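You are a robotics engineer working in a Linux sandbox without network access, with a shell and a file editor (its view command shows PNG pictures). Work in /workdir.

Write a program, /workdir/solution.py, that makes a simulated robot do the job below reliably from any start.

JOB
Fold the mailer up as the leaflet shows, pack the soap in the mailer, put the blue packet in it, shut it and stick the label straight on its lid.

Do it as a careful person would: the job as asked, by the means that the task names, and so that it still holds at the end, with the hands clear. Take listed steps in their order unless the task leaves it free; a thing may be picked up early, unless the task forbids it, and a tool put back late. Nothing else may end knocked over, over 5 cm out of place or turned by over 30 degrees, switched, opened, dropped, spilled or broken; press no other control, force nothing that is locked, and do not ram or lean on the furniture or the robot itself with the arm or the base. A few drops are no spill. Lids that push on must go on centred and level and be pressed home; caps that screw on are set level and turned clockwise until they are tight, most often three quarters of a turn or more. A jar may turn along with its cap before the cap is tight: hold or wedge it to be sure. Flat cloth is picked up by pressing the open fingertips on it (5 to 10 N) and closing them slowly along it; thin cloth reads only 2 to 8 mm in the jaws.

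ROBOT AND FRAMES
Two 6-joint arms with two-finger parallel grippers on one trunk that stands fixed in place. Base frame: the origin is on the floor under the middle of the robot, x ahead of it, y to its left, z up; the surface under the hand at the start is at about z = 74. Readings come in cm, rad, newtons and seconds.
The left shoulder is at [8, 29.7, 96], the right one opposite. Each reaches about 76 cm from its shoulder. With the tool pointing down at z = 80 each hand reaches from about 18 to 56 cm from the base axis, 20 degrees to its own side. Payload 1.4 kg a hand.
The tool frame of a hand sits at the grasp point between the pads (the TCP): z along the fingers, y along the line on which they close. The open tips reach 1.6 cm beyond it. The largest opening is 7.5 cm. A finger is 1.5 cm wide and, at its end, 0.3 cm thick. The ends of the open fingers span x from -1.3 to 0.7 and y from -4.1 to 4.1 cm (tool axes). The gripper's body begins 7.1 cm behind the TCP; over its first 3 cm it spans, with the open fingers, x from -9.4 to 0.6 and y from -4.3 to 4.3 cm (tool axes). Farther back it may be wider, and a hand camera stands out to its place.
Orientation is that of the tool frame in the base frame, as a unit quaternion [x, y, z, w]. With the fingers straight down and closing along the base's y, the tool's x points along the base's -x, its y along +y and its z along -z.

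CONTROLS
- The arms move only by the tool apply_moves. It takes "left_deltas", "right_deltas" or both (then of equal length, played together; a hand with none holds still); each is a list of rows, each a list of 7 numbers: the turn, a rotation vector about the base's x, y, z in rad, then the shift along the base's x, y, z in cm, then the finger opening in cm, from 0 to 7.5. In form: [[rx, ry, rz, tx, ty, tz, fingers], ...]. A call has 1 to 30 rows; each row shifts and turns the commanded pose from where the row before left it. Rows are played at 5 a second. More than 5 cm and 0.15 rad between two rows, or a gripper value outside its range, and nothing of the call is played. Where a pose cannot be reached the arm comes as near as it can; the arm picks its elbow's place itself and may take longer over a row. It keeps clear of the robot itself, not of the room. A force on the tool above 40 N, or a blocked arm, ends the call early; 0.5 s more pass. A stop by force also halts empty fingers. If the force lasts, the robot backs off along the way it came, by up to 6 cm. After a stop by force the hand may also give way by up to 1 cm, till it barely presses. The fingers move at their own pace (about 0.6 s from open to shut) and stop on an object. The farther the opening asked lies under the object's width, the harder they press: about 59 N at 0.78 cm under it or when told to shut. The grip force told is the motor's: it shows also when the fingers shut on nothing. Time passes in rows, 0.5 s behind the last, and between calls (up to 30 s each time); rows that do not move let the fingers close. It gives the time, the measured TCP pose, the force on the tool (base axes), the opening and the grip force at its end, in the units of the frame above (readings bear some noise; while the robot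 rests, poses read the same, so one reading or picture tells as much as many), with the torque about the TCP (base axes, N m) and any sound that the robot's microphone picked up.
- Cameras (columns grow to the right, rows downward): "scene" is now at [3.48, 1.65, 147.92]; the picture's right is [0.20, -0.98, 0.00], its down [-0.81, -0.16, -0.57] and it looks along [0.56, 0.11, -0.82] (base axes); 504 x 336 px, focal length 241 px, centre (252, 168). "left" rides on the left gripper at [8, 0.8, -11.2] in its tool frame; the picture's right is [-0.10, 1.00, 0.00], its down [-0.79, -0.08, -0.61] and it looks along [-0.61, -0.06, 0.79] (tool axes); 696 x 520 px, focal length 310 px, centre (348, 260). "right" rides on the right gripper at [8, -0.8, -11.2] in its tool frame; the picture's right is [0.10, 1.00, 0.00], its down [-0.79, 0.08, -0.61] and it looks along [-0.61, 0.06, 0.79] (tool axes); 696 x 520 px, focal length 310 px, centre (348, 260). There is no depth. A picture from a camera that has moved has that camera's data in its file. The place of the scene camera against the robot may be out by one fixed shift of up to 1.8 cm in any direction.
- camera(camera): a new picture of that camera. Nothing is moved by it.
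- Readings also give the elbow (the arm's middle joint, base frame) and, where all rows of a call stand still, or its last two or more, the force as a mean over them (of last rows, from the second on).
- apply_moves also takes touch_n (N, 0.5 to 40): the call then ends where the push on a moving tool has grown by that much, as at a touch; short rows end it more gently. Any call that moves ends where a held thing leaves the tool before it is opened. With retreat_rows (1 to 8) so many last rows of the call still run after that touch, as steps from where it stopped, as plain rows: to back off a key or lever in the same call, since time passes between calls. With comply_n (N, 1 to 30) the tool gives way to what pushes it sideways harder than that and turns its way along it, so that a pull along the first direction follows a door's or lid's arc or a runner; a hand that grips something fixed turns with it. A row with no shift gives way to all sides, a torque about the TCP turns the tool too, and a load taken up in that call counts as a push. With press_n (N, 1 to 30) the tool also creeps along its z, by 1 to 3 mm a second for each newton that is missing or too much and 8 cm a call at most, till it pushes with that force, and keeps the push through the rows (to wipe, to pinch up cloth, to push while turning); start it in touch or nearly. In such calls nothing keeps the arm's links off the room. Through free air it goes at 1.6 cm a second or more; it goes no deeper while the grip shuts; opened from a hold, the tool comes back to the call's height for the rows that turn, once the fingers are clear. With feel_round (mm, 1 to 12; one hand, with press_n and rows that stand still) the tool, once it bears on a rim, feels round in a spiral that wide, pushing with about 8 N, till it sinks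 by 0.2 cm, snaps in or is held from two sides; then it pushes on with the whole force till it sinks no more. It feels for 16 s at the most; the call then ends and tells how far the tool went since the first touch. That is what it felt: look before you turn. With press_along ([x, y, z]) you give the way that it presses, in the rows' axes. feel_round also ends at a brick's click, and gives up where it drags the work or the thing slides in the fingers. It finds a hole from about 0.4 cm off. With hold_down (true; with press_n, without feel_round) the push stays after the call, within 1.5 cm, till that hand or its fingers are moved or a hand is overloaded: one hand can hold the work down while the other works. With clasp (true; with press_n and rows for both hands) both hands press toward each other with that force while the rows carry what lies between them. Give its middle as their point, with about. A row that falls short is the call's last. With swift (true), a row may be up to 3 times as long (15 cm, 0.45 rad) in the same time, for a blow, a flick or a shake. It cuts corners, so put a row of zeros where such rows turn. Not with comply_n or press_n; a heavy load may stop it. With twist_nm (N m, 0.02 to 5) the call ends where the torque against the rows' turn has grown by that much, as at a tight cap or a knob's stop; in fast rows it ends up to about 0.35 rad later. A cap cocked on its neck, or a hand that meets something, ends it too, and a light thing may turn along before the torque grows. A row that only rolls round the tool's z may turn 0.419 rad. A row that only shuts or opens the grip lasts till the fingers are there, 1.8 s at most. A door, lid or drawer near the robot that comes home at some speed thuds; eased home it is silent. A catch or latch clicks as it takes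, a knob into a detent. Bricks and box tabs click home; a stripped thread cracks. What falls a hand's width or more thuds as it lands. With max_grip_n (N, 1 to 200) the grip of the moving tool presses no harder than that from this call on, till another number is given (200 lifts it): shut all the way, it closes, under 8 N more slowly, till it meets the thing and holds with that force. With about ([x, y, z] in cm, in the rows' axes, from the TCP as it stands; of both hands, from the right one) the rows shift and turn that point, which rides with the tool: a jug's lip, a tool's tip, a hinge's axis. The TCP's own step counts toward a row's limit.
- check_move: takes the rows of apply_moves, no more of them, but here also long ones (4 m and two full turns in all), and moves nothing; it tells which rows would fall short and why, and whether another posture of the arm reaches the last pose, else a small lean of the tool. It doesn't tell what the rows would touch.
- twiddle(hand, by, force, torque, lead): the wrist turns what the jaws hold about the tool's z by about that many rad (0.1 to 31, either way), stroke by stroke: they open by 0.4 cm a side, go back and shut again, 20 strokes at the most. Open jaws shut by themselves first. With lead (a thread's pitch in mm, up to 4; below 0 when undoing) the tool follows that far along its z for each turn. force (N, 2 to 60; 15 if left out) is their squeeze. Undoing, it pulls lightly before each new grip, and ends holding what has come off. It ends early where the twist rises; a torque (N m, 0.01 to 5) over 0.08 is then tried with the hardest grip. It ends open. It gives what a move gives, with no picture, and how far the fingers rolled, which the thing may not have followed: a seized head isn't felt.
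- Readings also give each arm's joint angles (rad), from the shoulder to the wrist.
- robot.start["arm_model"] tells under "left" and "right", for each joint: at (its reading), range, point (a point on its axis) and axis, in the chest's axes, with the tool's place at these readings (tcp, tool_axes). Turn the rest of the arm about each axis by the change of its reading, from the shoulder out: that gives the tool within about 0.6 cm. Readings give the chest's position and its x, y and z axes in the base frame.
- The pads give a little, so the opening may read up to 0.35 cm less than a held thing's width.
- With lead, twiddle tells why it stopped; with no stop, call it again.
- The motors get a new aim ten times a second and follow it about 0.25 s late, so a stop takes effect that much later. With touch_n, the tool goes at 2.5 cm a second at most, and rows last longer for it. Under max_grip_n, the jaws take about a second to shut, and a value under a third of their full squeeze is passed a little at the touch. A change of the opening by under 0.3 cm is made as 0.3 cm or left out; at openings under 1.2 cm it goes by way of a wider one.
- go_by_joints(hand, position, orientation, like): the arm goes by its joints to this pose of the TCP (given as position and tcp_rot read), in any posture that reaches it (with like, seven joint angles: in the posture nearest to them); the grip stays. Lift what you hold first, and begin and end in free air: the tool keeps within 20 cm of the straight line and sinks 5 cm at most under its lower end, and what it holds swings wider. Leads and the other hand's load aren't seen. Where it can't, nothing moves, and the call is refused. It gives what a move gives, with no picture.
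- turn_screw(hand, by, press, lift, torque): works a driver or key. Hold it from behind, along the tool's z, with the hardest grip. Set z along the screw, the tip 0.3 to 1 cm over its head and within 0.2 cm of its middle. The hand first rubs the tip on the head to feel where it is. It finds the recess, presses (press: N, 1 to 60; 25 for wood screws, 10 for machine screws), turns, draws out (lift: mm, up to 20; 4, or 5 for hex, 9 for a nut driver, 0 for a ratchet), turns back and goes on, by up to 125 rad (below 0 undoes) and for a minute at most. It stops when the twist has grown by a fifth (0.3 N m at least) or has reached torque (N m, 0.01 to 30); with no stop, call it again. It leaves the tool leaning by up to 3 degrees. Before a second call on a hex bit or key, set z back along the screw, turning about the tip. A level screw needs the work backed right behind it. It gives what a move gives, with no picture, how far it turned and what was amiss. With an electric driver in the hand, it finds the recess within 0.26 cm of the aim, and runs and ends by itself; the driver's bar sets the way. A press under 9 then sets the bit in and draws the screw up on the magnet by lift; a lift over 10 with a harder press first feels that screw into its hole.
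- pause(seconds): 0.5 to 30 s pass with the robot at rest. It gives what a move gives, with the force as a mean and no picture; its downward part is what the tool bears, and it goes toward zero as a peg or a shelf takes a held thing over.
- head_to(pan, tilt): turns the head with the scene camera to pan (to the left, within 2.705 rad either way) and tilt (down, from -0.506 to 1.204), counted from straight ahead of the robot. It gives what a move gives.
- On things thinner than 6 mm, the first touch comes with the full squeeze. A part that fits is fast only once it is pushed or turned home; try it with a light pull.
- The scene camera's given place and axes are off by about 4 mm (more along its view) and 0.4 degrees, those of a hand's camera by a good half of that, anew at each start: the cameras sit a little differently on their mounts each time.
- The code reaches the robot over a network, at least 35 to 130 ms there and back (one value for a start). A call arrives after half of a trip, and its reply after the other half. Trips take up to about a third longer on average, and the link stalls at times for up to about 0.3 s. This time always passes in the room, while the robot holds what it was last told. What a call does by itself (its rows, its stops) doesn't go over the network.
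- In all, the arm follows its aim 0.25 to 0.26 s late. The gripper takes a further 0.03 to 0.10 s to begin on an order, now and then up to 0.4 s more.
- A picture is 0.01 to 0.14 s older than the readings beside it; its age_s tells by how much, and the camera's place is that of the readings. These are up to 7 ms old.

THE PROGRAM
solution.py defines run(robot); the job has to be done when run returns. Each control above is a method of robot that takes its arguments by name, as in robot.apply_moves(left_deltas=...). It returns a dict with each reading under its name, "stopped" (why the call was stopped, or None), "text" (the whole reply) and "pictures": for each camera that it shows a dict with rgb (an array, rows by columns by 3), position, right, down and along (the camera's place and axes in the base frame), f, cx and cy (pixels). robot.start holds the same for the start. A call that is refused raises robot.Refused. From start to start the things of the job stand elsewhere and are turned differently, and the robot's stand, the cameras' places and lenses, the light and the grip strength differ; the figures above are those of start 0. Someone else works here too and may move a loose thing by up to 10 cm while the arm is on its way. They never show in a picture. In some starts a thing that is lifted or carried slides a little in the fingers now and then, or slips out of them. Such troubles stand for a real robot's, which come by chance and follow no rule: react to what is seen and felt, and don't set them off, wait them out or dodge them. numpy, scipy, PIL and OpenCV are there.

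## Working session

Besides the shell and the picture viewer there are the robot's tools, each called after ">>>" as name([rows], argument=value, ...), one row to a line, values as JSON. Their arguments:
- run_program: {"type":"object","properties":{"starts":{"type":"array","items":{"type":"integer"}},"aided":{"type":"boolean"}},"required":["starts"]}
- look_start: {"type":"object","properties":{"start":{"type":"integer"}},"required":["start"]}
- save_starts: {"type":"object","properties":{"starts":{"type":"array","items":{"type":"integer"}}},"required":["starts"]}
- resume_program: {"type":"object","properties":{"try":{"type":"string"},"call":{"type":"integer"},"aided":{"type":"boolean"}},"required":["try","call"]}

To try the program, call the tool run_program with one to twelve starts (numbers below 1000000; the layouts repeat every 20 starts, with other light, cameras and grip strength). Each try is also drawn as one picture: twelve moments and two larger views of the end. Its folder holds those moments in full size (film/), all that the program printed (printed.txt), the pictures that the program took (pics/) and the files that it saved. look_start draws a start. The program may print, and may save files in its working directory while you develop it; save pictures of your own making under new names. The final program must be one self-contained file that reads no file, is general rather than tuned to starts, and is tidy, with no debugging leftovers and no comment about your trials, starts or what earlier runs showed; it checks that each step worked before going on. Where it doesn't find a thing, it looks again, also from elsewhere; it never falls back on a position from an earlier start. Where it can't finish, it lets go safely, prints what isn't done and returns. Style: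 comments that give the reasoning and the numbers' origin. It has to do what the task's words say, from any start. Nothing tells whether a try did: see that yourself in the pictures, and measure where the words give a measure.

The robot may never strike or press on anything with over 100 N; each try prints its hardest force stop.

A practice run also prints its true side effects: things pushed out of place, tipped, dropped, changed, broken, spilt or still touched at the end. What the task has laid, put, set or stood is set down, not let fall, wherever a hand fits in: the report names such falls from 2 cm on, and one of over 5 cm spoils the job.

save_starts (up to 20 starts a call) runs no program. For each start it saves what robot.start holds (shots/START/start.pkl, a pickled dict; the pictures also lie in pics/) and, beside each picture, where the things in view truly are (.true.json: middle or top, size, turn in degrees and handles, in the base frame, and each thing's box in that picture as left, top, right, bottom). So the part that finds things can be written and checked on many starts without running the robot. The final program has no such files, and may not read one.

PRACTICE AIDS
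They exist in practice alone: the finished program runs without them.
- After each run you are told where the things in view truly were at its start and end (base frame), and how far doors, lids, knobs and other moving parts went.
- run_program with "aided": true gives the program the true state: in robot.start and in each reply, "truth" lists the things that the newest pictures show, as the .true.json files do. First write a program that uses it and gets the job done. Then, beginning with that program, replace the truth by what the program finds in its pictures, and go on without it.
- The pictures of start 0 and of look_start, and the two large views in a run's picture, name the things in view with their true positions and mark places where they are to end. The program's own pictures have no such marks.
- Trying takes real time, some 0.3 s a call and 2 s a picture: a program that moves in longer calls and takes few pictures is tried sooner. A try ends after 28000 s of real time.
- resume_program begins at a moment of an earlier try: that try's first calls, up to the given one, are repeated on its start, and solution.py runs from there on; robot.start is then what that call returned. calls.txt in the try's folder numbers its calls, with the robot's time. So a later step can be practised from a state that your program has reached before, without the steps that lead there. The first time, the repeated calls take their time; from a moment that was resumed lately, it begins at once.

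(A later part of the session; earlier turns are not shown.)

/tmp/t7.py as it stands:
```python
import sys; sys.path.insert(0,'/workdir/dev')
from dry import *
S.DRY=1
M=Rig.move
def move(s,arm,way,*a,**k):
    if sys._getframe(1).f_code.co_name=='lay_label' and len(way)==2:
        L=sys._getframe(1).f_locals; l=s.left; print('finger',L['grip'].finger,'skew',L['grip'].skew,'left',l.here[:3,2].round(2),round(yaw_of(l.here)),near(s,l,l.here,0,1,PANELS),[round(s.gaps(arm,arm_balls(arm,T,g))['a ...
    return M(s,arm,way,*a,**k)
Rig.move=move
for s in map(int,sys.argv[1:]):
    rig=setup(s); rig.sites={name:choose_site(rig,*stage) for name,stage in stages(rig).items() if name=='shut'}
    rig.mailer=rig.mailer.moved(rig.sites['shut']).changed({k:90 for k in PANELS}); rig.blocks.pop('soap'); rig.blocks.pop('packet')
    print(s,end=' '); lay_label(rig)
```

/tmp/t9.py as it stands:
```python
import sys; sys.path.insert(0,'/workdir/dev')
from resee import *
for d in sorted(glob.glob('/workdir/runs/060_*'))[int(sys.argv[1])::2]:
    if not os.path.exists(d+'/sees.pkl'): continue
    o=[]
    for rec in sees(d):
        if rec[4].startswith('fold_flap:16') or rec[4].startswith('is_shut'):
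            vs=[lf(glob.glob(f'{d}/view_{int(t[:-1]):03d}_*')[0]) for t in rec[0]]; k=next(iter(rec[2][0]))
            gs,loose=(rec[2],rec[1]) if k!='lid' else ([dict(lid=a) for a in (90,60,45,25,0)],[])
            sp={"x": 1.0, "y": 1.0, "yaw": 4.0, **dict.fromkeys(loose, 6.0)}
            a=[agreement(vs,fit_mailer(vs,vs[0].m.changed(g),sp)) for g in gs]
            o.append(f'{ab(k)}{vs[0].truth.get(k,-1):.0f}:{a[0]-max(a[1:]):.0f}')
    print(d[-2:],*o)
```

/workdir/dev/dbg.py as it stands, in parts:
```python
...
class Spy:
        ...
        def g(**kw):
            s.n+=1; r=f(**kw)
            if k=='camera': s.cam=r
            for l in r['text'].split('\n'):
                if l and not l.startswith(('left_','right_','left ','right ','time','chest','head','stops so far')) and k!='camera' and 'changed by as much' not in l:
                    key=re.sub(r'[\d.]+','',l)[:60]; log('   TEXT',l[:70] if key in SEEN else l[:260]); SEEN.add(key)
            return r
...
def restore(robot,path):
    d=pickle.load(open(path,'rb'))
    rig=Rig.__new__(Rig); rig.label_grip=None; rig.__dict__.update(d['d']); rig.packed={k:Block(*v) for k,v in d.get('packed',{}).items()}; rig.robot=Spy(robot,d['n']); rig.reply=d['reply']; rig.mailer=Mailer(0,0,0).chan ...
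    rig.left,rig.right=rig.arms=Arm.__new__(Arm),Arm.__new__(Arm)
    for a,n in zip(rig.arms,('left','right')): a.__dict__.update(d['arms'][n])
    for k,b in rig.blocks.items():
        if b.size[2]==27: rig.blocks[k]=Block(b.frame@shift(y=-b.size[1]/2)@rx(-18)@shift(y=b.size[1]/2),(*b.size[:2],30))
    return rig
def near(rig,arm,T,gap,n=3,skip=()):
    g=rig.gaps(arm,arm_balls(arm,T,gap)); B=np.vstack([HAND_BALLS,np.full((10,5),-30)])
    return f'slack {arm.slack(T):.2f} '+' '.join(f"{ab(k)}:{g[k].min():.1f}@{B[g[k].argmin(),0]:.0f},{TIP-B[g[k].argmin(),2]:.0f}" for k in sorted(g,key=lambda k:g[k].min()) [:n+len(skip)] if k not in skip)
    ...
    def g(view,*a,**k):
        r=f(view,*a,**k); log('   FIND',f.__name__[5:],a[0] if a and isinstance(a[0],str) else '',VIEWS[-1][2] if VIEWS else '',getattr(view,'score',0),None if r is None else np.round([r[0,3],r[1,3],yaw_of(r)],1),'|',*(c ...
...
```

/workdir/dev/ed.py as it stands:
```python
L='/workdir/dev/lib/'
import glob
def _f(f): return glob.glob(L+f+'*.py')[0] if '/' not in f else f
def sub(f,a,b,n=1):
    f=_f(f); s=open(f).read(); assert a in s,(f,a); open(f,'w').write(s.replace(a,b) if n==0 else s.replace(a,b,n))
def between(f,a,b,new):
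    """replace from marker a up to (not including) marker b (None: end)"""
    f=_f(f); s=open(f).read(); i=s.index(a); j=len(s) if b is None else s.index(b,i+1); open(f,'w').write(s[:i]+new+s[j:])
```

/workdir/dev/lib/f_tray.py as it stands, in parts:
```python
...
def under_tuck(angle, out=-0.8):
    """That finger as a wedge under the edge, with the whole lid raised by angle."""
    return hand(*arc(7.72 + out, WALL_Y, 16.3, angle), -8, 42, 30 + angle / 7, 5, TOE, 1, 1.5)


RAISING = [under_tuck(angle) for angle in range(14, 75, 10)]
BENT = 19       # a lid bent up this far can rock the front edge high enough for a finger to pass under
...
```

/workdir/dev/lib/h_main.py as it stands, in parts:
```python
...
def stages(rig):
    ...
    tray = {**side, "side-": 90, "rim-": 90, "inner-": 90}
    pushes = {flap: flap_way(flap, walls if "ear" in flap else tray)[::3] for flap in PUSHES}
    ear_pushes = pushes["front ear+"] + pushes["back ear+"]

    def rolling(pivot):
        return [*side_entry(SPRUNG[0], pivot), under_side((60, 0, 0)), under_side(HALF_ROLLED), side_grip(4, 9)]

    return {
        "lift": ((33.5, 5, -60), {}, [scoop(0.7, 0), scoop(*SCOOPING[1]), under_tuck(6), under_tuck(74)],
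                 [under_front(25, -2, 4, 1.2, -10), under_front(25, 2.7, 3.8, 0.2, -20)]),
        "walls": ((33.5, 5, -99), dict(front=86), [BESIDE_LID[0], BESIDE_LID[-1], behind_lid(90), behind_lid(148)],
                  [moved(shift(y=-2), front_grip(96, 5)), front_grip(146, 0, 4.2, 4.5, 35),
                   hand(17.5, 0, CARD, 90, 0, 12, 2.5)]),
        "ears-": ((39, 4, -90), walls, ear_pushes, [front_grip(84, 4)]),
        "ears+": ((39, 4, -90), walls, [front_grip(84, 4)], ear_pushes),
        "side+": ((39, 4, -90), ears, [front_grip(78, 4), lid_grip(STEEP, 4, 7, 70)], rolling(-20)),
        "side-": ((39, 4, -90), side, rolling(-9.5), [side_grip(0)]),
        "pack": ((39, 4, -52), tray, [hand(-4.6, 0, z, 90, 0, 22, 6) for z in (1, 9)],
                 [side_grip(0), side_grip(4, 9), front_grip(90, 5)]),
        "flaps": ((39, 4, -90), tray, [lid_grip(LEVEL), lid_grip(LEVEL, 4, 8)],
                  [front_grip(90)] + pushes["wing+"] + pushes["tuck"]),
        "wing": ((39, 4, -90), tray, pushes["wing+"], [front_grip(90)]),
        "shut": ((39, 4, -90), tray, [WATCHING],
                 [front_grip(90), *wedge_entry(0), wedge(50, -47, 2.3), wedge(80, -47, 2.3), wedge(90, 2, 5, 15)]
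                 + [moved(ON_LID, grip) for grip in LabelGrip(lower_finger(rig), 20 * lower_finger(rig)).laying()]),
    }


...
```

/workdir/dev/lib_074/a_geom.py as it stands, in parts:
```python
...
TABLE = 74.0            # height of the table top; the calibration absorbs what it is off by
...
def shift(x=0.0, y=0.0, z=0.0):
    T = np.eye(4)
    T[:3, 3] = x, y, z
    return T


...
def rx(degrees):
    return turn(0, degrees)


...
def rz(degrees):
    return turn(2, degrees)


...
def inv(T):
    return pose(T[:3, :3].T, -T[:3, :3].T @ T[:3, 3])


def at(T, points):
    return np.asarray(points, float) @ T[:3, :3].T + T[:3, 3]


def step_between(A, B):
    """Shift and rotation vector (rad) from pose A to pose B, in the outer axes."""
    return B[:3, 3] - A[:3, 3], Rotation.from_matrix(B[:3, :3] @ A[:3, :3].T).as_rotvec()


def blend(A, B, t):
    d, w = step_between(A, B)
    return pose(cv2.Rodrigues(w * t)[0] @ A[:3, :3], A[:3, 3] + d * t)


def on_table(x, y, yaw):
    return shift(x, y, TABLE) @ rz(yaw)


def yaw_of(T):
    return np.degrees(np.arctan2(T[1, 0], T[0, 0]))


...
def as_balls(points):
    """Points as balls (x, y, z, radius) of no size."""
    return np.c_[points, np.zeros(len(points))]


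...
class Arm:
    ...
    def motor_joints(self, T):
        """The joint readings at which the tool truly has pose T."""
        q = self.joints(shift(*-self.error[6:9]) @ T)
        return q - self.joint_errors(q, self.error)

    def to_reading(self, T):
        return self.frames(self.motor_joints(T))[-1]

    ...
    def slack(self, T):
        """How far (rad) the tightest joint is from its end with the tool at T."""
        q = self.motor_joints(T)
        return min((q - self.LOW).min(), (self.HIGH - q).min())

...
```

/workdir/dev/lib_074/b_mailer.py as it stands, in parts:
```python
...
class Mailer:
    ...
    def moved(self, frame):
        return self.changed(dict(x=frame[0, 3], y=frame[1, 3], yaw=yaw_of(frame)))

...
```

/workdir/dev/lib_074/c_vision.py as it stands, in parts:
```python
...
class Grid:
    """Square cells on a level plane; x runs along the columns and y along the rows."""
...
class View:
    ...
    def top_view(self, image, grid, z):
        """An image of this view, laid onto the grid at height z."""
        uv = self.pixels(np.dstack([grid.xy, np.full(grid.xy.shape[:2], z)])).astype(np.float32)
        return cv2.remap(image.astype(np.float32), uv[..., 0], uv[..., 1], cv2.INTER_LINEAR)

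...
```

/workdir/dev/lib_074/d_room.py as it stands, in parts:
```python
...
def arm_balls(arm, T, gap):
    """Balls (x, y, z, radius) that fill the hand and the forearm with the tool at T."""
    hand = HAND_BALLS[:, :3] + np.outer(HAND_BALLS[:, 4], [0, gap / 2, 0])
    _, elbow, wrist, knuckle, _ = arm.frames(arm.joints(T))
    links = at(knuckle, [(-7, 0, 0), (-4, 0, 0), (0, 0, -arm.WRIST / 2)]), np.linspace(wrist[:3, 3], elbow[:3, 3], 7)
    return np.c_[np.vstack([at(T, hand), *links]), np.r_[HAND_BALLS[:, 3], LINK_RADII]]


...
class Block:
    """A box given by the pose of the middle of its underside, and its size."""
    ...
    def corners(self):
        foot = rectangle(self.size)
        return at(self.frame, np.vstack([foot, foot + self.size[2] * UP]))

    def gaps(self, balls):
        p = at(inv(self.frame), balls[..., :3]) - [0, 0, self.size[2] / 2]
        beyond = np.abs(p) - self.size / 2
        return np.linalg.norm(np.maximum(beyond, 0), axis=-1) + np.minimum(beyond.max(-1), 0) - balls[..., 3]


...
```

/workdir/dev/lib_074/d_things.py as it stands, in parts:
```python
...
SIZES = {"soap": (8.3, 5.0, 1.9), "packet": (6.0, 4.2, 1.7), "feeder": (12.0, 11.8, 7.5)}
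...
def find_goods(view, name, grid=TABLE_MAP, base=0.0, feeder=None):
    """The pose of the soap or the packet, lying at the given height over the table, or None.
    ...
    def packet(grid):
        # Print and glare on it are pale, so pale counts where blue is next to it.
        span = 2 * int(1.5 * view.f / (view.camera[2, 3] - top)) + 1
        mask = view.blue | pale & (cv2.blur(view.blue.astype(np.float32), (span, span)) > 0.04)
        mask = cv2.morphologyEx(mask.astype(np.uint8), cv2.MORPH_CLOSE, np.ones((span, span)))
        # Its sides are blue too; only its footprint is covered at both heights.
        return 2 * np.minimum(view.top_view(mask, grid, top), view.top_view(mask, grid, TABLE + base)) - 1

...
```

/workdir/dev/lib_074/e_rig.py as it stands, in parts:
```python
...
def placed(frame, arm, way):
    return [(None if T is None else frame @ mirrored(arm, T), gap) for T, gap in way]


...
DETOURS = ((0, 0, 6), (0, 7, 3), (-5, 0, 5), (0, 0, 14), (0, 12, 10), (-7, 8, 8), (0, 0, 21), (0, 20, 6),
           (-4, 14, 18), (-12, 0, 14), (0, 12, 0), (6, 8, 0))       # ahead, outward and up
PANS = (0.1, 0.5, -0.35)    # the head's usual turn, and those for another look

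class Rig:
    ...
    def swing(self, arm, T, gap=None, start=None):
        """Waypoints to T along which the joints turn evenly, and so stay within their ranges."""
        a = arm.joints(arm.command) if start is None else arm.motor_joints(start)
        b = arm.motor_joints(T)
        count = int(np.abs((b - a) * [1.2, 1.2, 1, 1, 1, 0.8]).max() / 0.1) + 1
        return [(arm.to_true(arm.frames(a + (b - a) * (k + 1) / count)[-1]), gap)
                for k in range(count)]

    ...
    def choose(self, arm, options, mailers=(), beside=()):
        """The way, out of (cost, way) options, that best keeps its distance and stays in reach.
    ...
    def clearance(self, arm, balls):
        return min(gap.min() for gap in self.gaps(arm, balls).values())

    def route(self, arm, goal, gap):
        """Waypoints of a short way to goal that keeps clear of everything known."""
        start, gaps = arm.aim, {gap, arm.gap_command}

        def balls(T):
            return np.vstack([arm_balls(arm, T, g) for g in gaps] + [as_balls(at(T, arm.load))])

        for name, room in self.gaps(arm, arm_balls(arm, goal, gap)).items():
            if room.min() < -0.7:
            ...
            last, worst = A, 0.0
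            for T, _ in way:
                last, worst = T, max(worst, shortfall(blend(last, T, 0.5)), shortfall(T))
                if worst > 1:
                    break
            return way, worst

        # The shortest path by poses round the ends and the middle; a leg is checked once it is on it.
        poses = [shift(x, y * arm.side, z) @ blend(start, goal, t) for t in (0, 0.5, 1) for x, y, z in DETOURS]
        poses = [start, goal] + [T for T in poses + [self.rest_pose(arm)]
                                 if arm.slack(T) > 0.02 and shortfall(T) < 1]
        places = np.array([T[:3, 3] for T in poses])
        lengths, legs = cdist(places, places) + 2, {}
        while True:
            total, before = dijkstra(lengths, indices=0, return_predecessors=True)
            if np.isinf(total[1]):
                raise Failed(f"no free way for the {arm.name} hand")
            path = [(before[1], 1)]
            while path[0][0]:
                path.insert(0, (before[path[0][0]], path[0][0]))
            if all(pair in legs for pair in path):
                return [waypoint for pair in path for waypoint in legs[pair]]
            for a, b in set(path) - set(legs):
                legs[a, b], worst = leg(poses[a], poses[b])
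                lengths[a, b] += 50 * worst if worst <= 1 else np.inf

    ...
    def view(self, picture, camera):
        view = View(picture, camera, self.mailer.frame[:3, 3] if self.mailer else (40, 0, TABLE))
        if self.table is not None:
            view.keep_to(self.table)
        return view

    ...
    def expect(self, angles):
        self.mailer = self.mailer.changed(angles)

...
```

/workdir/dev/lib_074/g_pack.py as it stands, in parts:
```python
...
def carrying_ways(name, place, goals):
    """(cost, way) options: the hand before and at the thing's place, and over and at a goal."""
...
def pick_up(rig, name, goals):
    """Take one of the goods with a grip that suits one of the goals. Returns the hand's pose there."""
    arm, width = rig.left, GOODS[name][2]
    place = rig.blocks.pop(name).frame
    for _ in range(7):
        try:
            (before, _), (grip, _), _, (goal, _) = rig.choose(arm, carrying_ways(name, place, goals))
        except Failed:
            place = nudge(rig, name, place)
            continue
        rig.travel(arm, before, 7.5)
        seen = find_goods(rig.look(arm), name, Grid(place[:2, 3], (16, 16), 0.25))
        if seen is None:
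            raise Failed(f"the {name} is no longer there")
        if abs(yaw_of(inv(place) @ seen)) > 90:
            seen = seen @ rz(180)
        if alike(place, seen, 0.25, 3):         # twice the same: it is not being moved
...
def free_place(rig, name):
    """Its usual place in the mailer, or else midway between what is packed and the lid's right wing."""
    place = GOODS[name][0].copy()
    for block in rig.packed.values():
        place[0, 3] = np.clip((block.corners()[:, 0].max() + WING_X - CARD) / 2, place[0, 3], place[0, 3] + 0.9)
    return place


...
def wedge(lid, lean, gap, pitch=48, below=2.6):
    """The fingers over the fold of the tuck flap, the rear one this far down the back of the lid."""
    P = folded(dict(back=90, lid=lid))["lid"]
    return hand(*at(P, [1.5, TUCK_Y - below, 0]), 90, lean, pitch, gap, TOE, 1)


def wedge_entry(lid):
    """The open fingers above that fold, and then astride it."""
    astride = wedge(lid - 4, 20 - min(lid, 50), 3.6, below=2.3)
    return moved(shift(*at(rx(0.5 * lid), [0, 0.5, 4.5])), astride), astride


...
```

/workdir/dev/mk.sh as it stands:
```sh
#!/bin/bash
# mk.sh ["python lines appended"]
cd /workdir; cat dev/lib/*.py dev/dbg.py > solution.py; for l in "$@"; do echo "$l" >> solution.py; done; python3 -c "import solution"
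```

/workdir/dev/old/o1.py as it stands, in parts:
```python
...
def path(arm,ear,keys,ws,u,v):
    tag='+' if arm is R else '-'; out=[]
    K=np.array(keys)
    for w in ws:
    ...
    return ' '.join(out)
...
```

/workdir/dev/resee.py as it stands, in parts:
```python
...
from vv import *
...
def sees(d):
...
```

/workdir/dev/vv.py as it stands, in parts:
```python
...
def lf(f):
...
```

```bash
cd /workdir && cat >> dev/t9.py <<'E'
print('----')
for K in ('9','9b'):
  rig=restore(Rb,f'runs/074_start80/keep_{K}.pkl')
  left=rig.left; rig.blocks.pop(name,None); place=on_table(58.5,45.4,0)
  frame=rig.mailer.frame
  (before,_),(grip,_),_,(goal,_)=rig.choose(left,carrying_ways(name,place,[frame@free_place(rig,name)@rz(y) for y in(0,180)]))
  T=blend(before,grip,.4); left.command=left.reading=left.to_reading(T); left.gap_command=0; left.gap=6; left.load=at(inv(grip),Block(place,SIZES[name]).corners())
  over=frame@shift(0,-1.5,8)@inv(frame)@goal
  print(left.motor_joints(T),left.motor_joints(over))
  try: w=rig.route(left,over,0); print(len(w),[W[:3,3] for W,_ in w[::3]])
  except Failed as e: print(e)
E
python3 dev/t9.py 2>&1 | sed -n '/----/,$p' | cut -c1-300; sed -n 1,80p dev/lib/d_room.py
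```

```text
----
[-0.2   1.24  0.6   1.22  1.57 -1.78] [ 0.76  1.15  0.6   1.36  1.64 -0.15]
no free way for the left hand
[-0.2   1.24  0.6   1.22  1.57 -1.78] [ 0.75  1.14  0.61  1.35  1.64 -0.16]
no free way for the left hand
# --------------------------------------------------------------------------- keeping clear

HEEL, TOE = -0.85, 0.7      # a fingertip's corners along the tool's x; the toe is on the camera's side


def _hand_balls():
    """Balls (x, y, z, radius, finger) that fill the shut hand, in the tool's frame."""
    balls = []
    for h in (0.2, 0.7, 1.3, 2.0, 2.8, 3.7, 4.7, 5.9, 7.2):        # height over the fingertips
        r = (0.27 + 0.28 * h) / 2
        back = np.interp(h, [0, 1, 3, 5, 8.7], [HEEL, -1.2, -3.0, -5.5, -9.4])
        for x in np.linspace(back + r, TOE - r, int((TOE - back) / (r + 0.35)) + 1):
            balls += [(x, side * r, TIP - h, r, side) for side in (1, -1)]
    balls += [(x, y, -8.6, 1.7, 0) for x in np.linspace(-8, -0.8, 4) for y in np.linspace(-2.9, 2.9, 4)]
    balls += [(-4.4, 0, z, 3.5, 0) for z in (-11.5, -14, -16.6)]                      # motor
    balls += [(x, 0, -13, 1.1, 0) for x in (0, 2, 4, 6)] + [(8.6, 0, -12.2, 2.3, 0)]    # camera
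    return np.array(balls)


HAND_BALLS = _hand_balls()
LINK_RADII = [3.5] * 2 + [4.3] * 8      # the wrist's motor, which juts out, and the forearm
# How much of the usual 2 cm margin each ball is let off, as the fingers taper toward the work.
TOUCHING = np.r_[np.clip(2.2 - 0.25 * (TIP - HAND_BALLS[:, 2]), 0, 2), np.zeros(len(LINK_RADII))]


def arm_balls(arm, T, gap):
    """Balls (x, y, z, radius) that fill the hand and the forearm with the tool at T."""
    hand = HAND_BALLS[:, :3] + np.outer(HAND_BALLS[:, 4], [0, gap / 2, 0])
    _, elbow, wrist, knuckle, _ = arm.frames(arm.joints(T))
    links = at(knuckle, [(-7, 0, 0), (-4, 0, 0), (0, 0, -arm.WRIST / 2)]), np.linspace(wrist[:3, 3], elbow[:3, 3], 7)
    return np.c_[np.vstack([at(T, hand), *links]), np.r_[HAND_BALLS[:, 3], LINK_RADII]]


def _panel_sides():
    """For each panel, the lines (normal, offset) round its convex hull."""
    sides = {}
    for name, (_, _, outline) in PANELS.items():
        hull = cv2.convexHull(outline.astype(np.float32))[:, 0]
        normals = unit((np.roll(hull, -1, 0) - hull)[:, ::-1] * [1, -1])
        sides[name] = normals, (normals * hull).sum(1)
    return sides


PANEL_SIDES = _panel_sides()


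def panel_gaps(mailer, balls):
    """name -> each ball's distance from that panel."""
    gaps = {}
    for name, T in mailer.placements().items():
        p = at(inv(T), balls[..., :3])
        normals, offsets = PANEL_SIDES[name]
        beside = np.maximum((p[..., :2] @ normals.T - offsets).max(-1), 0)
        gaps[name] = np.hypot(beside, np.maximum(np.abs(p[..., 2] - CARD / 2) - CARD / 2, 0)) - balls[..., 3]
    return gaps


class Block:
    """A box given by the pose of the middle of its underside, and its size."""

    def __init__(self, frame, size):
        self.frame, self.size = frame, np.array(size, float)

    def corners(self):
        foot = rectangle(self.size)
        return at(self.frame, np.vstack([foot, foot + self.size[2] * UP]))

    def gaps(self, balls):
        p = at(inv(self.frame), balls[..., :3]) - [0, 0, self.size[2] / 2]
        beyond = np.abs(p) - self.size / 2
        return np.linalg.norm(np.maximum(beyond, 0), axis=-1) + np.minimum(beyond.max(-1), 0) - balls[..., 3]


TRUNK = Block(shift(6, 0, 83.3), (20, 80, 6))       # the plate that carries the arms


def ball_gaps(balls, others):
    return (cdist(balls[:, :3], others[:, :3]) - others[:, 3]).min(1) - balls[:, 3]
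```

```bash
cd /workdir && cat >> dev/t9.py <<'E'
print('====')
for t in (.5,1):
  for d in DETOURS:
    W=shift(*d)@blend(T,over,t)
    if left.slack(W)>.02:
        ws=rig.swing(left,over,0,W); c=[rig.clearance(left,np.vstack([arm_balls(left,X,0),as_balls(at(X,left.load))])) for X,_ in ws]; k=int(np.argmin(c))
        print(t,d,near(rig,left,W,0,1),'| leg',round(min(c),1),near(rig,left,ws[k][0],0,2))
E
python3 dev/t9.py 2>&1 | sed -n '/====/,$p' | cut -c1-200
```

```text
====
0.5 (0, 0, 6) slack 0.37 tuck:6.7@-8,10 | leg -1.4 slack 0.24 tuck:-1.4@-3,10 lid:-0.6@-4,5
0.5 (0, 7, 3) slack 0.53 table:9.5@-1,0 | leg -1.4 slack 0.23 tuck:-1.4@-1,10 lid:0.8@-0,7
0.5 (-5, 0, 5) slack 0.55 tuck:2.7@-8,10 | leg -1.5 slack 0.26 tuck:-1.5@-3,10 lid:0.1@-0,6
0.5 (0, 0, 14) slack 0.03 tuck:11.5@-8,10 | leg -0.8 slack 0.14 tuck:-0.8@-4,7 lid:-0.3@-2,3
0.5 (0, 12, 10) slack 0.29 tuck:15.7@-8,10 | leg -1.5 slack 0.20 tuck:-1.5@-1,10 lid:0.8@-0,6
0.5 (-7, 8, 8) slack 0.52 tuck:8.6@-8,10 | leg -1.1 slack 0.27 tuck:-1.1@-0,7 lid:-0.5@-3,4
0.5 (0, 20, 6) slack 0.42 table:12.5@-1,0 | leg -1.3 slack 0.24 tuck:-1.3@-6,10 lid:1.7@-5,6
0.5 (-4, 14, 18) slack 0.07 tuck:20.0@-8,10 | leg -0.8 slack 0.16 tuck:-0.8@-0,5 lid:-0.5@-2,3
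0.5 (-12, 0, 14) slack 0.32 tuck:6.7@-4,5 | leg -0.8 slack 0.23 tuck:-0.8@-1,5 lid:-0.2@0,1
0.5 (0, 12, 0) slack 0.63 table:6.5@-1,0 | leg -2.0 slack 0.28 tuck:-2.0@-4,13 lid:-1.0@-2,7
0.5 (6, 8, 0) slack 0.37 table:6.5@-1,0 | leg -1.7 slack 0.23 tuck:-1.7@-3,10 lid:-1.1@-4,7
1 (0, 7, 3) slack 0.34 tuck:0.4@-7,7 | leg 0.0 slack 0.31 tuck:0.1@-6,10 lid:1.7@-4,5
1 (-5, 0, 5) slack 0.21 tuck:7.5@-3,10 | leg 2.5 slack 0.18 tuck:2.5@-1,10 wing+:3.7@-1,10
1 (0, 12, 10) slack 0.17 tuck:-0.2@-1,1 | leg -0.4 slack 0.17 tuck:-0.4@-2,2 lid:2.0@-1,0
1 (-7, 8, 8) slack 0.33 tuck:6.0@-4,5 | leg 2.5 slack 0.18 tuck:2.5@-1,10 wing+:3.7@-1,10
1 (0, 20, 6) slack 0.43 tuck:3.3@-7,7 | leg -1.1 slack 0.32 tuck:-1.1@-7,7 lid:0.5@-2,3
1 (0, 12, 0) slack 0.54 tuck:-1.6@-4,13 | leg -1.7 slack 0.36 tuck:-1.7@-6,10 lid:0.6@-7,7
1 (6, 8, 0) slack 0.21 tuck:-1.3@-3,10 | leg -1.7 slack 0.20 tuck:-1.7@-1,10 lid:-0.6@-0,6
```

```bash
cd /workdir && cat >> dev/t9.py <<'E'
print('####')
def cl(A,B):
    ws=rig.swing(left,B,0,A); G=[rig.gaps(left,np.vstack([arm_balls(left,X,0),as_balls(at(X,left.load))])) for X,_ in ws]
    return min((round(float(g.min()),1),n,k,len(ws)) for k,gg in enumerate(G) for n,g in gg.items())
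for d in ((-12,0,14),(-4,14,18),(-7,8,8)):
    M=shift(*d)@blend(T,over,.5)
    print(d,cl(T,M),cl(M,shift(-7,8,8)@over),cl(M,shift(-5,0,5)@over))
E
python3 dev/t9.py 2>&1 | sed -n '/####/,$p' | cut -c1-200
```

```text
####
(-12, 0, 14) (5.5, 'table', 0, 12) (0.0, 'tuck', 3, 6) (0.0, 'tuck', 2, 8)
(-4, 14, 18) (6.2, 'table', 0, 9) (0.3, 'tuck', 7, 10) (-0.5, 'tuck', 7, 11)
(-7, 8, 8) (4.9, 'table', 0, 11) (-0.5, 'tuck', 4, 8) (-0.8, 'tuck', 5, 9)
```

```bash
cd /workdir && python3 - <<'E'
import sys; sys.path.insert(0,'dev')
from ed import *
sub('e_',"PANS = (0.1,","MORE_DETOURS = tuple(product((-15, -10, -5, 0), (-8, 0, 8, 16), (2, 9, 16)))\nPANS = (0.1,")
sub('e_',"def route(self, arm, goal, gap):","def route(self, arm, goal, gap, detours=DETOURS):")
sub('e_',"for x, y, z in DETOURS]","for x, y, z in detours]")
sub('e_',"""            if np.isinf(total[1]):
                raise""","""            if np.isinf(total[1]):
                if detours is DETOURS:
                    return self.route(arm, goal, gap, DETOURS + MORE_DETOURS)
                raise""")
sub('f_',"RAISING = [under_tuck(angle) for angle in range(14, 75, 10)]","RAISING = [under_tuck(angle) for angle in range(14, 81, 11)]")
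sub('h_',"under_tuck(6), under_tuck(74)]","under_tuck(6), RAISING[-1]]")
E
dev/mk.sh; time python3 dev/t9.py 2>&1 | sed -n '/----/,/====/p' | cut -c1-300; sed -n 1,75p dev/lib/c_vision.py; cat dev/t7.py; dev/lg 96 9-9 170 74 | grep FIND | head -12
```

```text
----
[-0.2   1.24  0.6   1.22  1.57 -1.78] [ 0.76  1.15  0.6   1.36  1.64 -0.15]
28 [array([57.77, 42.7 , 81.24]), array([54.72, 34.96, 85.33]), array([49.39, 28.33, 88.55]), array([42.36, 23.43, 90.67]), array([36.53, 19.11, 92.08]), array([31.32, 15.1 , 93.44]), array([33.79,  9.14, 92.89]), array([36.63,  4.67, 91.08]), array([39.43,  1.51, 88.18]), array([41.32, -0.9 , 84.44
[-0.2   1.24  0.6   1.22  1.57 -1.78] [ 0.75  1.14  0.61  1.35  1.64 -0.16]
28 [array([57.77, 42.72, 81.24]), array([54.72, 35.05, 85.32]), array([49.42, 28.47, 88.55]), array([42.44, 23.59, 90.67]), array([36.65, 19.34, 92.08]), array([31.5 , 15.42, 93.44]), array([33.97,  9.45, 92.88]), array([36.81,  5.  , 91.07]), array([39.61,  1.85, 88.17]), array([41.5 , -0.58, 84.44
====
# --------------------------------------------------------------------------- seeing

class Grid:
    """Square cells on a level plane; x runs along the columns and y along the rows."""

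    def __init__(self, middle, half, step):
        self.step = step
        self.origin = np.asarray(middle[:2], float) - half
        self.xy = np.dstack(np.meshgrid(*(np.arange(0, 2 * h, step) for h in half))) + self.origin

    def cells(self, points):
        return ((np.asarray(points)[..., :2] - self.origin) / self.step).astype(np.float32)

    def draw(self, *outlines):
        image = np.zeros(self.xy.shape[:2], np.float32)
        for outline in outlines:
            cv2.fillPoly(image, [np.round(16 * self.cells(outline)).astype(np.int32)], 1.0, shift=4)
        return image


TABLE_MAP = Grid((45, 5), (45, 75), 0.4)


class View:
    """A picture, the pose of the camera that took it, and its pixels sorted by colour."""

    def __init__(self, picture, camera, subject):
        self.rgb = np.asarray(picture["rgb"], np.float32)
        self.camera = camera
        self.f = picture["f"]
        self.pixel = np.linalg.norm(camera[:3, 3] - subject) / self.f       # its size at the subject
        self.centre = np.array([picture["cx"], picture["cy"]]) - 0.5
        soft = cv2.GaussianBlur(self.rgb, (0, 0), 0.7)
        self.warmth = soft[..., 0] - soft[..., 2]
        # Colours are log ratios to green, which takes out shade, counted from those of the teal
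        # table top, which takes out the camera's cast. As (red, blue), card then reads about
        # (0.49, -0.26), greys (0.3, 0), the soap's cream (0.33, -0.1) and the packet (0, 0.7).
        red, green, blue = np.moveaxis(np.log(soft + 3), 2, 0)
        red, blue = red - green, blue - green
        teal = (red < -0.15) & (np.abs(blue + 0.09) < 0.2) & (soft[..., 1] > 35)
        zero = [np.median(c[teal]) for c in (red, green, blue)] if teal.mean() > 0.02 else (-0.28, 4.7, -0.09)
        red, self.light, blue = red - zero[0], green - zero[1], blue - zero[2]
        self.table = (red < 0.14) & (np.abs(blue) < 0.2) & (soft[..., 1] > 14)
        self.card = (0.88 * red - 0.47 * blue > 0.44) & (blue < -0.12) & (red < 0.95)
        self.blue = (blue > 0.3) & (soft[..., 2] > 35)
        plain = ~(self.table | self.card | self.blue) & (red < 0.7)
        self.dark = plain & (self.light < -0.25)
        self.pale = plain & ~self.dark

    @cached_property
    def votes(self):
        """+1 on card and -1 on the table, but nothing on the blurred pixels at their borders."""
        card, table = (cv2.erode(mask.astype(np.float32), np.ones((3, 3))) for mask in (self.card, self.table))
        return card - table

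    def pixels(self, points, camera=None):
        p = at(inv(self.camera if camera is None else camera), points)
        return p[..., :2] / np.maximum(p[..., 2:], 0.1) * self.f + self.centre

    def shows(self, point):
        return bool(np.all(np.abs(self.pixels(point) - self.centre) < self.centre))

    def on_level(self, pixels, z):
        """Where the rays through these pixels meet the level plane at height z."""
        flat = (np.asarray(pixels, float) - self.centre) / self.f
        rays = np.concatenate([flat, np.ones_like(flat[..., :1])], -1) @ self.camera[:3, :3].T
        return self.camera[:3, 3] + rays * (z - self.camera[2, 3]) / np.minimum(rays[..., 2:], -1e-3)

    def top_view(self, image, grid, z):
        """An image of this view, laid onto the grid at height z."""
        uv = self.pixels(np.dstack([grid.xy, np.full(grid.xy.shape[:2], z)])).astype(np.float32)
        return cv2.remap(image.astype(np.float32), uv[..., 0], uv[..., 1], cv2.INTER_LINEAR)

    def within(self, points):
        """The pixels within the points' convex hull."""
"""goods finder on stored views: true score, error, best false score"""
import sys; sys.path.insert(0,'/workdir/dev')
from vv import *
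import os
fs=[]
if os.path.exists('/tmp/fs.pkl') and 'new' not in sys.argv: fs=pickle.load(open('/tmp/fs.pkl','rb'))
else:
    seen=set()
    for f in sorted(glob.glob('/workdir/runs/*/view_*.pkl'))[::-1]:
        if int(f.split('/')[-2][:3])<50: continue
        d=pickle.load(open(f,'rb')); w=(d.get('where') or '').split(':')[0]
        if w in('look_for','pick_up','pack') and d.get('table') is not None and d['truth']:
            key=(f.split('/')[-2][4:],(d.get('where') or '').split()[0],f[-9:],d['ms']['back']>45,tuple(round(t['centre'][1]/10) for t in d['truth'] if t['name'] in('soap','blue packet')))
            if key not in seen and 'see' not in d['where']: seen.add(key); fs.append(f)
    pickle.dump(fs,open('/tmp/fs.pkl','wb'))
R={}
for f in fs:
    v=lf(f); fd=v.things.get('label feeder'); lb=v.things.get('label')
    feeder=find_feeder(v) if 'scene' in f else None; feeder=None if feeder is None else Block(feeder,SIZES['feeder'])
    off=np.array([v.m['x']-v.truth['x'],v.m['y']-v.truth['y']]) if 'x' in v.truth else np.zeros(2)
    for name,tn in(('soap','soap'),('packet','blue packet')):
        t=v.things.get(tn)
        if not t or t['centre'][2]>76: continue
        p=np.array(t['centre'][:2])+off; inside=np.linalg.norm(p-v.m.frame[:2,3])<9
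        if 'scene' not in f and np.linalg.norm(p-v.camera[:2,3])>16: continue
        grid=Grid(v.m.frame[:2,3],(12,12),.25) if inside else TABLE_MAP if 'scene' in f else Grid(p,(16,16),.25)
        r=find_goods(v,name,grid,CARD*inside,feeder=None if inside else feeder); s=v.score
        err=99 if r is None else np.linalg.norm(r[:2,3]-p)
        w=lf(f); hide=w.within(Block(on_table(*p,t['yaw']),np.array(SIZES[name])+[3,3,0]).corners()); w.pale&=~hide; w.blue&=~hide; w.light[hide]=0
        q=find_goods(w,name,grid,CARD*inside,feeder=None if inside else feeder)
        R.setdefault((name,'scene' if 'scene' in f else 'hand',bool(inside)),[]).append((s,err,w.score,f[14:-4]))
pickle.dump(R,open('/tmp/R.pkl','wb'))
for k,r in sorted(R.items()):
    print(k,len(r),'true',np.percentile([x[0] for x in r],[0,10,50]),min(r)[3],'err',np.percentile([x[1] for x in r],[50,90,100]),max(r,key=lambda x:x[1])[3],'false',np.percentile([x[2] for x in r],[50,90,100]),max(r,key=lambda x:x[2])[3])
   FIND goods packet 362s 0.02 None |
   FIND goods packet 363s 0.66 [43.8 38.7 18.5] |
   FIND goods packet 365l 0.88 [43.6 39.  23. ] |
   FIND goods packet 367l 0.61 [44.  38.1 22.5] |
   FIND goods packet 369l 0.88 [43.6 39.  23.5] |
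   FIND goods packet 371l 0.61 [43.9 38.3 22.5] |
   FIND goods packet 373l 0.88 [43.6 39.1 23. ] |
   FIND goods packet 375l 0.61 [44.  38.1 22.5] |
   FIND goods packet 377l 0.88 [43.6 39.1 23.5] |
   FIND goods packet 380s 0.02 None |
   FIND goods packet 381s 0.7 [43.9 38.7 18.5] |
   FIND goods packet 383l 0.89 [43.6 39.  23. ] |
real	0m31.523s
user	0m31.163s
sys	0m0.072s
```

```bash
cd /workdir && python3 - <<'E'
import sys; sys.path.insert(0,'dev')
from ed import *
sub('d_t',"""        # Its sides are blue too; only its footprint is covered at both heights.
        return 2 * np.minimum(view.top_view(mask, grid, top), view.top_view(mask, grid, TABLE + base)) - 1""",
"""        # Its sides are blue too, or dark in the shade; only its footprint is covered at both heights.
        return 2 * np.minimum(view.top_view(mask, grid, top), view.top_view(mask | view.dark, grid, TABLE + base)) - 1""")
sub('g_',"""        try:
            (before, _), (grip, _), _, (goal, _) = rig.choose(arm, carrying_ways(name, place, goals))
""","""        try:
            (before, _), (grip, _), _, (goal, _) = rig.choose(arm, [        # rather not turn the hand round
                (cost + 0.15 * np.linalg.norm(step_between(arm.here, way[0][0])[1]), way)
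                for cost, way in carrying_ways(name, place, goals)])
""")
E
dev/mk.sh; python3 - <<'E'
import sys; sys.path.insert(0,'/workdir/dev')
from vv import *
for n in (365,367,371):
    v=lf(f'/workdir/runs/074_start96/view_{n}_left.pkl'); r=find_goods(v,'packet',Grid((44,39),(16,16),.25)); print(v.score,r[:2,3],yaw_of(r))
E
timeout 500 python3 dev/t7.py | cut -c1-260
```

```text
0.893683910369873 [43.63 38.99] 23.0
0.9187942743301392 [43.63 38.88] 23.0
0.9147355556488037 [43.63 38.99] 23.5
('packet', 'hand', False) 56 true [0.02 0.72 0.88] 058_start29/view_378_left err [ 0.51  1.08 99.  ] 062_start65/view_319_left false [0.02 0.02 0.02] 062_start78/view_368_left
('packet', 'hand', True) 16 true [0.61 0.65 0.72] 058_start29/view_416_left err [0.51 0.71 1.47] 058_start29/view_416_left false [0.02 0.02 0.02] 062_start78/view_385_left
('packet', 'scene', False) 164 true [0.58 0.66 0.7 ] 060_start55/view_043_scene err [0.23 0.45 1.17] 060_start42/view_129_scene false [0.02 0.02 0.02] 062_start78/view_364_scene
('packet', 'scene', True) 14 true [0.02 0.02 0.02] 058_start24/view_488_scene err [99. 99. 99.] 062_start78/view_525_scene false [0.02 0.02 0.02] 062_start78/view_525_scene
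('soap', 'hand', False) 45 true [0.12 0.27 0.85] 057_start34/view_064_left err [ 0.53 99.   99.  ] 062_start78/view_047_left false [0.18 0.25 0.32] 060_start50/view_387_left
('soap', 'hand', True) 35 true [0.42 0.44 0.81] 062_start61/view_382_left err [ 0.34 99.   99.  ] 062_start78/view_385_left false [0.14 0.19 0.25] 062_start73/view_315_left
('soap', 'scene', False) 116 true [0.51 0.58 0.67] 060_start55/view_336_scene err [0.23 0.64 1.28] 060_start42/view_129_scene false [0.22 0.31 0.35] 062_start68/view_348_scene
('soap', 'scene', True) 67 true [0.1  0.13 0.64] 058_start24/view_488_scene err [ 0.1 99.  99. ] 062_start78/view_525_scene false [0.13 0.15 0.17] 062_start61/view_528_scene
```

```bash
cd /workdir && python3 - <<'E'
import sys; sys.path.insert(0,'dev')
from ed import *
sub('g_',"""    astride = wedge(lid - 4, 20 - min(lid, 50), 3.6, below=2.3)
    return moved(shift(*at(rx(0.5 * lid), [0, 0.5, 4.5])), astride), astride""",
"""    above, astride = (wedge(lid - 4, lean - np.clip(lid, 0, 50), 3.6, below=2.3) for lean in (10, 20))
    return moved(shift(*at(rx(0.5 * lid), [0, 0.5, 4.5])), above), astride""")
sub('h_',"*wedge_entry(0)","*wedge_entry(-5)")
E
dev/mk.sh; python3 - <<'E'
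import sys; sys.path.insert(0,'/workdir/dev')
from vv import *
class Rb: start={}; Refused=Exception
rig=restore(Rb,'runs/074_start91/keep_12.pkl')
print(rig.mailer['tuck'],rig.mailer['lid'])
for lid in (-5,0,10,30,55):
  rig.expect(dict(lid=lid))
  for T,g in placed(rig.mailer.frame,rig.right,wedge_entry(lid)): print(lid,near(rig,rig.right,T,g,3))
E
dev/lg 91 7-7 150 74 | tail -22; sed -n '/^LOCKED/,$p' dev/lib/f_tray.py
```

```text
84 -3.124528905821564
-5 slack 0.41 tuck:2.2@1,0 lid:2.5@1,0 wing+:5.5@0,4
-5 slack 0.28 tuck:-0.4@0,2 lid:0.6@1,0 wing+:2.4@-1,10
0 slack 0.45 tuck:2.5@1,0 lid:2.5@1,0 wing+:5.2@-0,5
0 slack 0.31 tuck:-0.3@-0,1 lid:0.6@1,0 wing+:2.7@-1,10
10 slack 0.78 tuck:2.5@1,0 lid:2.7@1,0 wing+:5.0@-0,5
10 slack 0.67 tuck:-0.3@-0,1 lid:0.6@1,0 wing+:2.7@-1,10
30 slack 0.93 tuck:2.3@1,0 lid:2.9@1,0 wing+:4.6@-0,5
30 slack 0.86 tuck:-0.3@-0,1 lid:0.6@1,0 wing+:2.7@-1,10
55 slack 0.46 tuck:2.3@1,0 lid:2.5@1,0 wing+:5.0@-0,7
55 slack 0.59 tuck:-0.3@0,1 lid:0.6@1,0 wing+:2.8@-1,10
   SEE raise_side:10 324s,325l,326r x=38.6(-0.8) y=4.0(+0.1) yaw=-90(+0.6) mis=0.000 0s |
592 raise_side:22 move R g0.9 | y=3.6 tilt=14 z=2.1
595 raise_side:23 move L | rim-=2 side-=4
597 raise_side:24 follow L R F-3,-2,5 g0.92 | tilt=1 z=0.1 inner-=9 rim-=10 side-=45 be-=84
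600 roll:3 move L e0.1,0.6,-0.1 g6.35 | rim-=13 fe-=90 side-=90
601 roll:3 move L e0.0,0.7,-0.1 g6.37 | rim-=70 inner-=12 be-=90
   SEE see_side:2 332s,333l,334r x=39.0(-0.4) y=3.8(-0.1) yaw=-90(-0.1) side-=92(+2) rim-=60(-10) inner-=20(+8) mis=0.000 2s |
606 roll:3 move L | rim-=99 inner-=18
608 roll:3 move L e0.3,-0.5,0.3 | y=4.0 inner-=42
609 lock_side:12 move L e0.0,-0.4,0.2 | inner-=51
   TEXT stopped in row 2 (left hand): the held thing left the tool; the comman
611 lock_side:12 move L | inner-=77 side-=88 rim-=85
   TEXT stopped in row 2 (left hand): the held thing left the tool; the comman
612 lock_side:12 move L | inner-=107 rim-=70
614 lock_side:13 move L g0.9 | inner-=110
615 lock_side:18 move L F-1,1,8 g0.9 |
616 lock_side:18 move L e-0.0,0.2,0.5 F-5,2,22 g0.9 | inner-=102 rim-=78
   TEXT heard: click
618 lock_side:18 move L e0.0,0.2,0.8 F-9,3,27 g0.92 | inner-=94 side-=90 rim-=87 front=89
627 leave_side:4 rest L | lid=1
629 second_side:10 carry R g0.9 | yaw=-52
DONE x=39.4 y=4.0 yaw=-51.8 back=89 be+=90 be-=90 front=89 fe+=90 fe-=90 inner+=99 inner-=94 rim+=80 rim-=87 side+=90 side-=90
LOCKED = (90, 81, 99)
SPRUNG = [(0, 0, 0), (25, 0, 0), (52, 0, 0), (52, 35, 10), (52, 55, 20), (52, 52, 64)]  # let go at any stage
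HALF_ROLLED = (92, 60, 20)
TIPPED = 14                 # how far the mailer is tipped to get a finger under a flat side
# Rows of (sum of the three angles, the hand's lean, pitch and gap, how far out on the blank the
# inner fingertip is, and how far under the card). At first the side's edge rests on that finger's
# back; later its tip pushes, and the hand opens so that the other comes down behind the outer wall.
ROLLING = [(0, 65, 3, 0, 17.9, 2.8), (60, 28, 9, 1, 18.2, 1.2), (90, 15, 13, 4.3, 18.5, 0.5),
           (110, 13, 15, 6.5, 18.7, 0.25), (150, 8, 18, 6.5, 19.1, 0.25), (200, 8, 22, 6.5, 19.1, 0.25),
           (245, 0, 24, 4.5, 19.1, 0.25)]


def side_creases(angles, end="+"):
    return {name + end: angle for name, angle in zip(("side", "rim", "inner"), angles)}


def under_side(angles, clear=0.0):
    """The inner finger under a side's far end."""
    lean, pitch, gap, out, under = keyed(sum(angles), ROLLING)
    return hand(*at(folded(side_creases(angles))["inner+"], [out, -2, -under - clear]), 0, lean, pitch, gap, 0, -1)


def tilt(angle, pivot):
    """Raises the +x end by angle about the line x = pivot."""
    return shift(x=pivot) @ ry(-angle) @ shift(x=-pivot)


def side_entry(angles, pivot):
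    """The fingers' way in under the tipped mailer's side, low enough to pass however it sags."""
    low = moved(tilt(TIPPED, pivot), under_side(angles, 2.8))
    return drawn_back(low, 5.5), low


def round_side(angle, gap):
    """The fingers round a side that has been rolled but is not locked, its outer wall at angle."""
    return moved(tilt(angle - 92, SIDE_X), hand(7.3, -2, 4, 0, 8, 22, gap))


def side_grip(gap, z=2.3):
    """The fingers astride a side's double wall."""
    return hand(9.0, -1.6, z, 0, 0, 24, gap)


def see_side(rig, arm, *likely):
    """The angles of the side at this hand's end."""
    mailer = rig.see(loose_creases(rig), [side_creases(angles, arm.end) for angles in (*likely, *SPRUNG, LOCKED)])
    return np.array([mailer[name] for name in side_creases(LOCKED, arm.end)])


def roll(rig, arm, angles, *stages):
    """Lead the side's far end on from these angles through the stages. Returns the last angles."""
    for stage in np.maximum(angles, stages):
        rig.move(arm, [under_side(between) for between in np.linspace(angles, stage, 7)[1:]])
        angles = stage
    return angles


def raise_side(rig, arm, angles, holding, pivot):
    """Stand a side's outer wall up and begin to roll the rest over. Returns its angles.

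    The other hand tips the mailer about x = pivot, so that this one can get under the side.
    holding(k) is its grip, from k = 0 (tipped) to 1 (down again).
    """
    holder = rig.other(arm)
    rolled = sum(angles) > 150      # a finger under its end would then push the outer wall outward
    entry = (drawn_back(round_side(angles[0], 7), 5), round_side(angles[0], 7)) if rolled else side_entry(angles, pivot)
    rig.approach(arm, entry[0])
    rig.see(loose_creases(rig))
    rig.engage(arm)
    if rolled:
        rig.move(holder, [holding(1)], 5)
        rig.move(arm, [*entry] + [round_side(angle, 4.8) for angle in np.linspace(angles[0], 92, 5)])
        return np.r_[92, angles[1:]]

    def together(k):
        return (moved(tilt(TIPPED * (1 - k), pivot), under_side(np.maximum(angles, (10 + 50 * k, 0, 0)))),
                moved(tilt(-TIPPED * (1 - k), -pivot), holding(k)))

    under, held = zip(*map(together, np.linspace(0, 1, 5)))
    rig.move(holder, held[:1], 5)
    rig.move(arm, [*entry, under[0]])
    rig.follow({arm: placed(arm.anchor, arm, under[1:]), holder: placed(holder.anchor, holder, held[1:])}, 6)
    if holder.gap < CARD / 2:
        raise Failed("the mailer slipped out of the fingers")
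    angles = roll(rig, arm, np.maximum(angles, (60, 0, 0)), (92, 15, 12), HALF_ROLLED)
    if see_side(rig, arm, angles)[0] < 70:
        raise Failed("a side wall did not come up")
    return angles


def lock_side(rig, arm, angles):
    """Roll the inner wall down, and squeeze the double wall until its tab clicks into the floor's slot.

    A hard squeeze drags the tab across the floor, but tilts the rim; under a light one the rim can
    settle, and a push down seats the tab.
    """
    heard = rig.clicks
    rig.engage(arm)
    roll(rig, arm, angles, (92, 92, 30), (92, 92, 65))
    for _ in range(4):
        for gap, z in ((3, 1.9), (2.2, 1.8), (1.2, 2.2)):
            if gap < arm.gap_command:
                rig.move(arm, [side_grip(gap, z), STAY], 3, max_grip_n=45)
        rig.move(arm, [side_grip(0)] + [STAY] * 8, 4, max_grip_n=7)
        if arm.gap < 2 * CARD:
            raise Failed("a side wall got away")
        for z in (1.8, 1.3, 0.8):
            if rig.clicks == heard:
                rig.move(arm, [side_grip(0, z), STAY], 2)
        rig.move(arm, [(None, 1.6)])
        rig.move(arm, [side_grip(1.6)], 4)
        if rig.clicks > heard:
            return
    # Let it spring open between the fingers, or it would cling to them.
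    rig.move(arm, [round_side(92, 4.8), round_side(52, 4.8), round_side(52, 7), drawn_back(round_side(52, 7), 5)])
    rig.expect(side_creases(SPRUNG[-1], arm.end))
    raise Failed("a side wall did not click into the floor")


def expect_locked(rig, arm):
    rig.expect(dict.fromkeys((*WALLS, "front ear" + arm.end, "back ear" + arm.end), 90))
    rig.expect(side_creases(LOCKED, arm.end))


def first_side(rig):
    left, right = rig.arms
    angles = see_side(rig, right)
    if tuple(angles) != LOCKED:
        hold_front(rig, left, 84, rig.sites["side+"])
        # Lifted, the mailer hangs from its front wall at 78 degrees. Set down, that wall is pressed
        # down and square; its ear then rubs on the outer wall and keeps it so.
        angles = raise_side(rig, right, angles,
                            lambda k: moved(tilt(1.5 * k, 20), front_grip(78 if k == 0 else 84 + 7 * k)), -20)
        rig.expect({"front": 90, **side_creases(angles)})
        leave_front(rig, left, 90)
        take_lid(rig, STEEP)        # while the back wall leans, its ear's corner stands in the rim's way
        lock_side(rig, right, angles)
        rig.pinch(right, 15, "side wall")
        leave_lid(rig, STEEP)
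    expect_locked(rig, right)


def hold_side(rig):
    """Have the right hand pinch the locked right side, by which it can carry the mailer."""
    right = rig.right
    if right.anchor is None:
        rig.approach(right, side_grip(4, 9))
        rig.see()
        rig.engage(right)
        rig.move(right, [side_grip(4, 9), side_grip(4)])
        rig.pinch(right, 15, "side wall")


def second_side(rig):
    left, right = rig.arms
    rig.approach(left, hand(22, -2, 16, 0, 25, 10))
    angles = see_side(rig, left)
    hold_side(rig)
    if tuple(angles) != LOCKED:
        rig.carry(right, side_grip(0), rig.sites["side-"])
        lock_side(rig, left, raise_side(rig, left, angles, lambda k: side_grip(0, 2.3 - 0.3 * k), -9.5))
        leave_side(rig, left)
    expect_locked(rig, left)
    rig.carry(right, side_grip(0), rig.sites["pack"])
    leave_side(rig, right)


def leave_side(rig, arm):
    rig.move(arm, [(None, 4)])
    rig.move(arm, [side_grip(4, 9)])
    arm.anchor = None
    rig.rest(arm)
```

```bash
cd /workdir && dev/mk.sh && rm -rf dev/lib_082 && cp -r dev/lib dev/lib_082 && (timeout 400 dev/dry 0 11 2>&1 | tail -20 | cut -c1-200); dev/mk.sh
```

```text
Traceback (most recent call last):
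  File "/workdir/dev/dry.py", line 11, in <module>
    SD=set_down; DN=draw_near
NameError: name 'draw_near' is not defined
```

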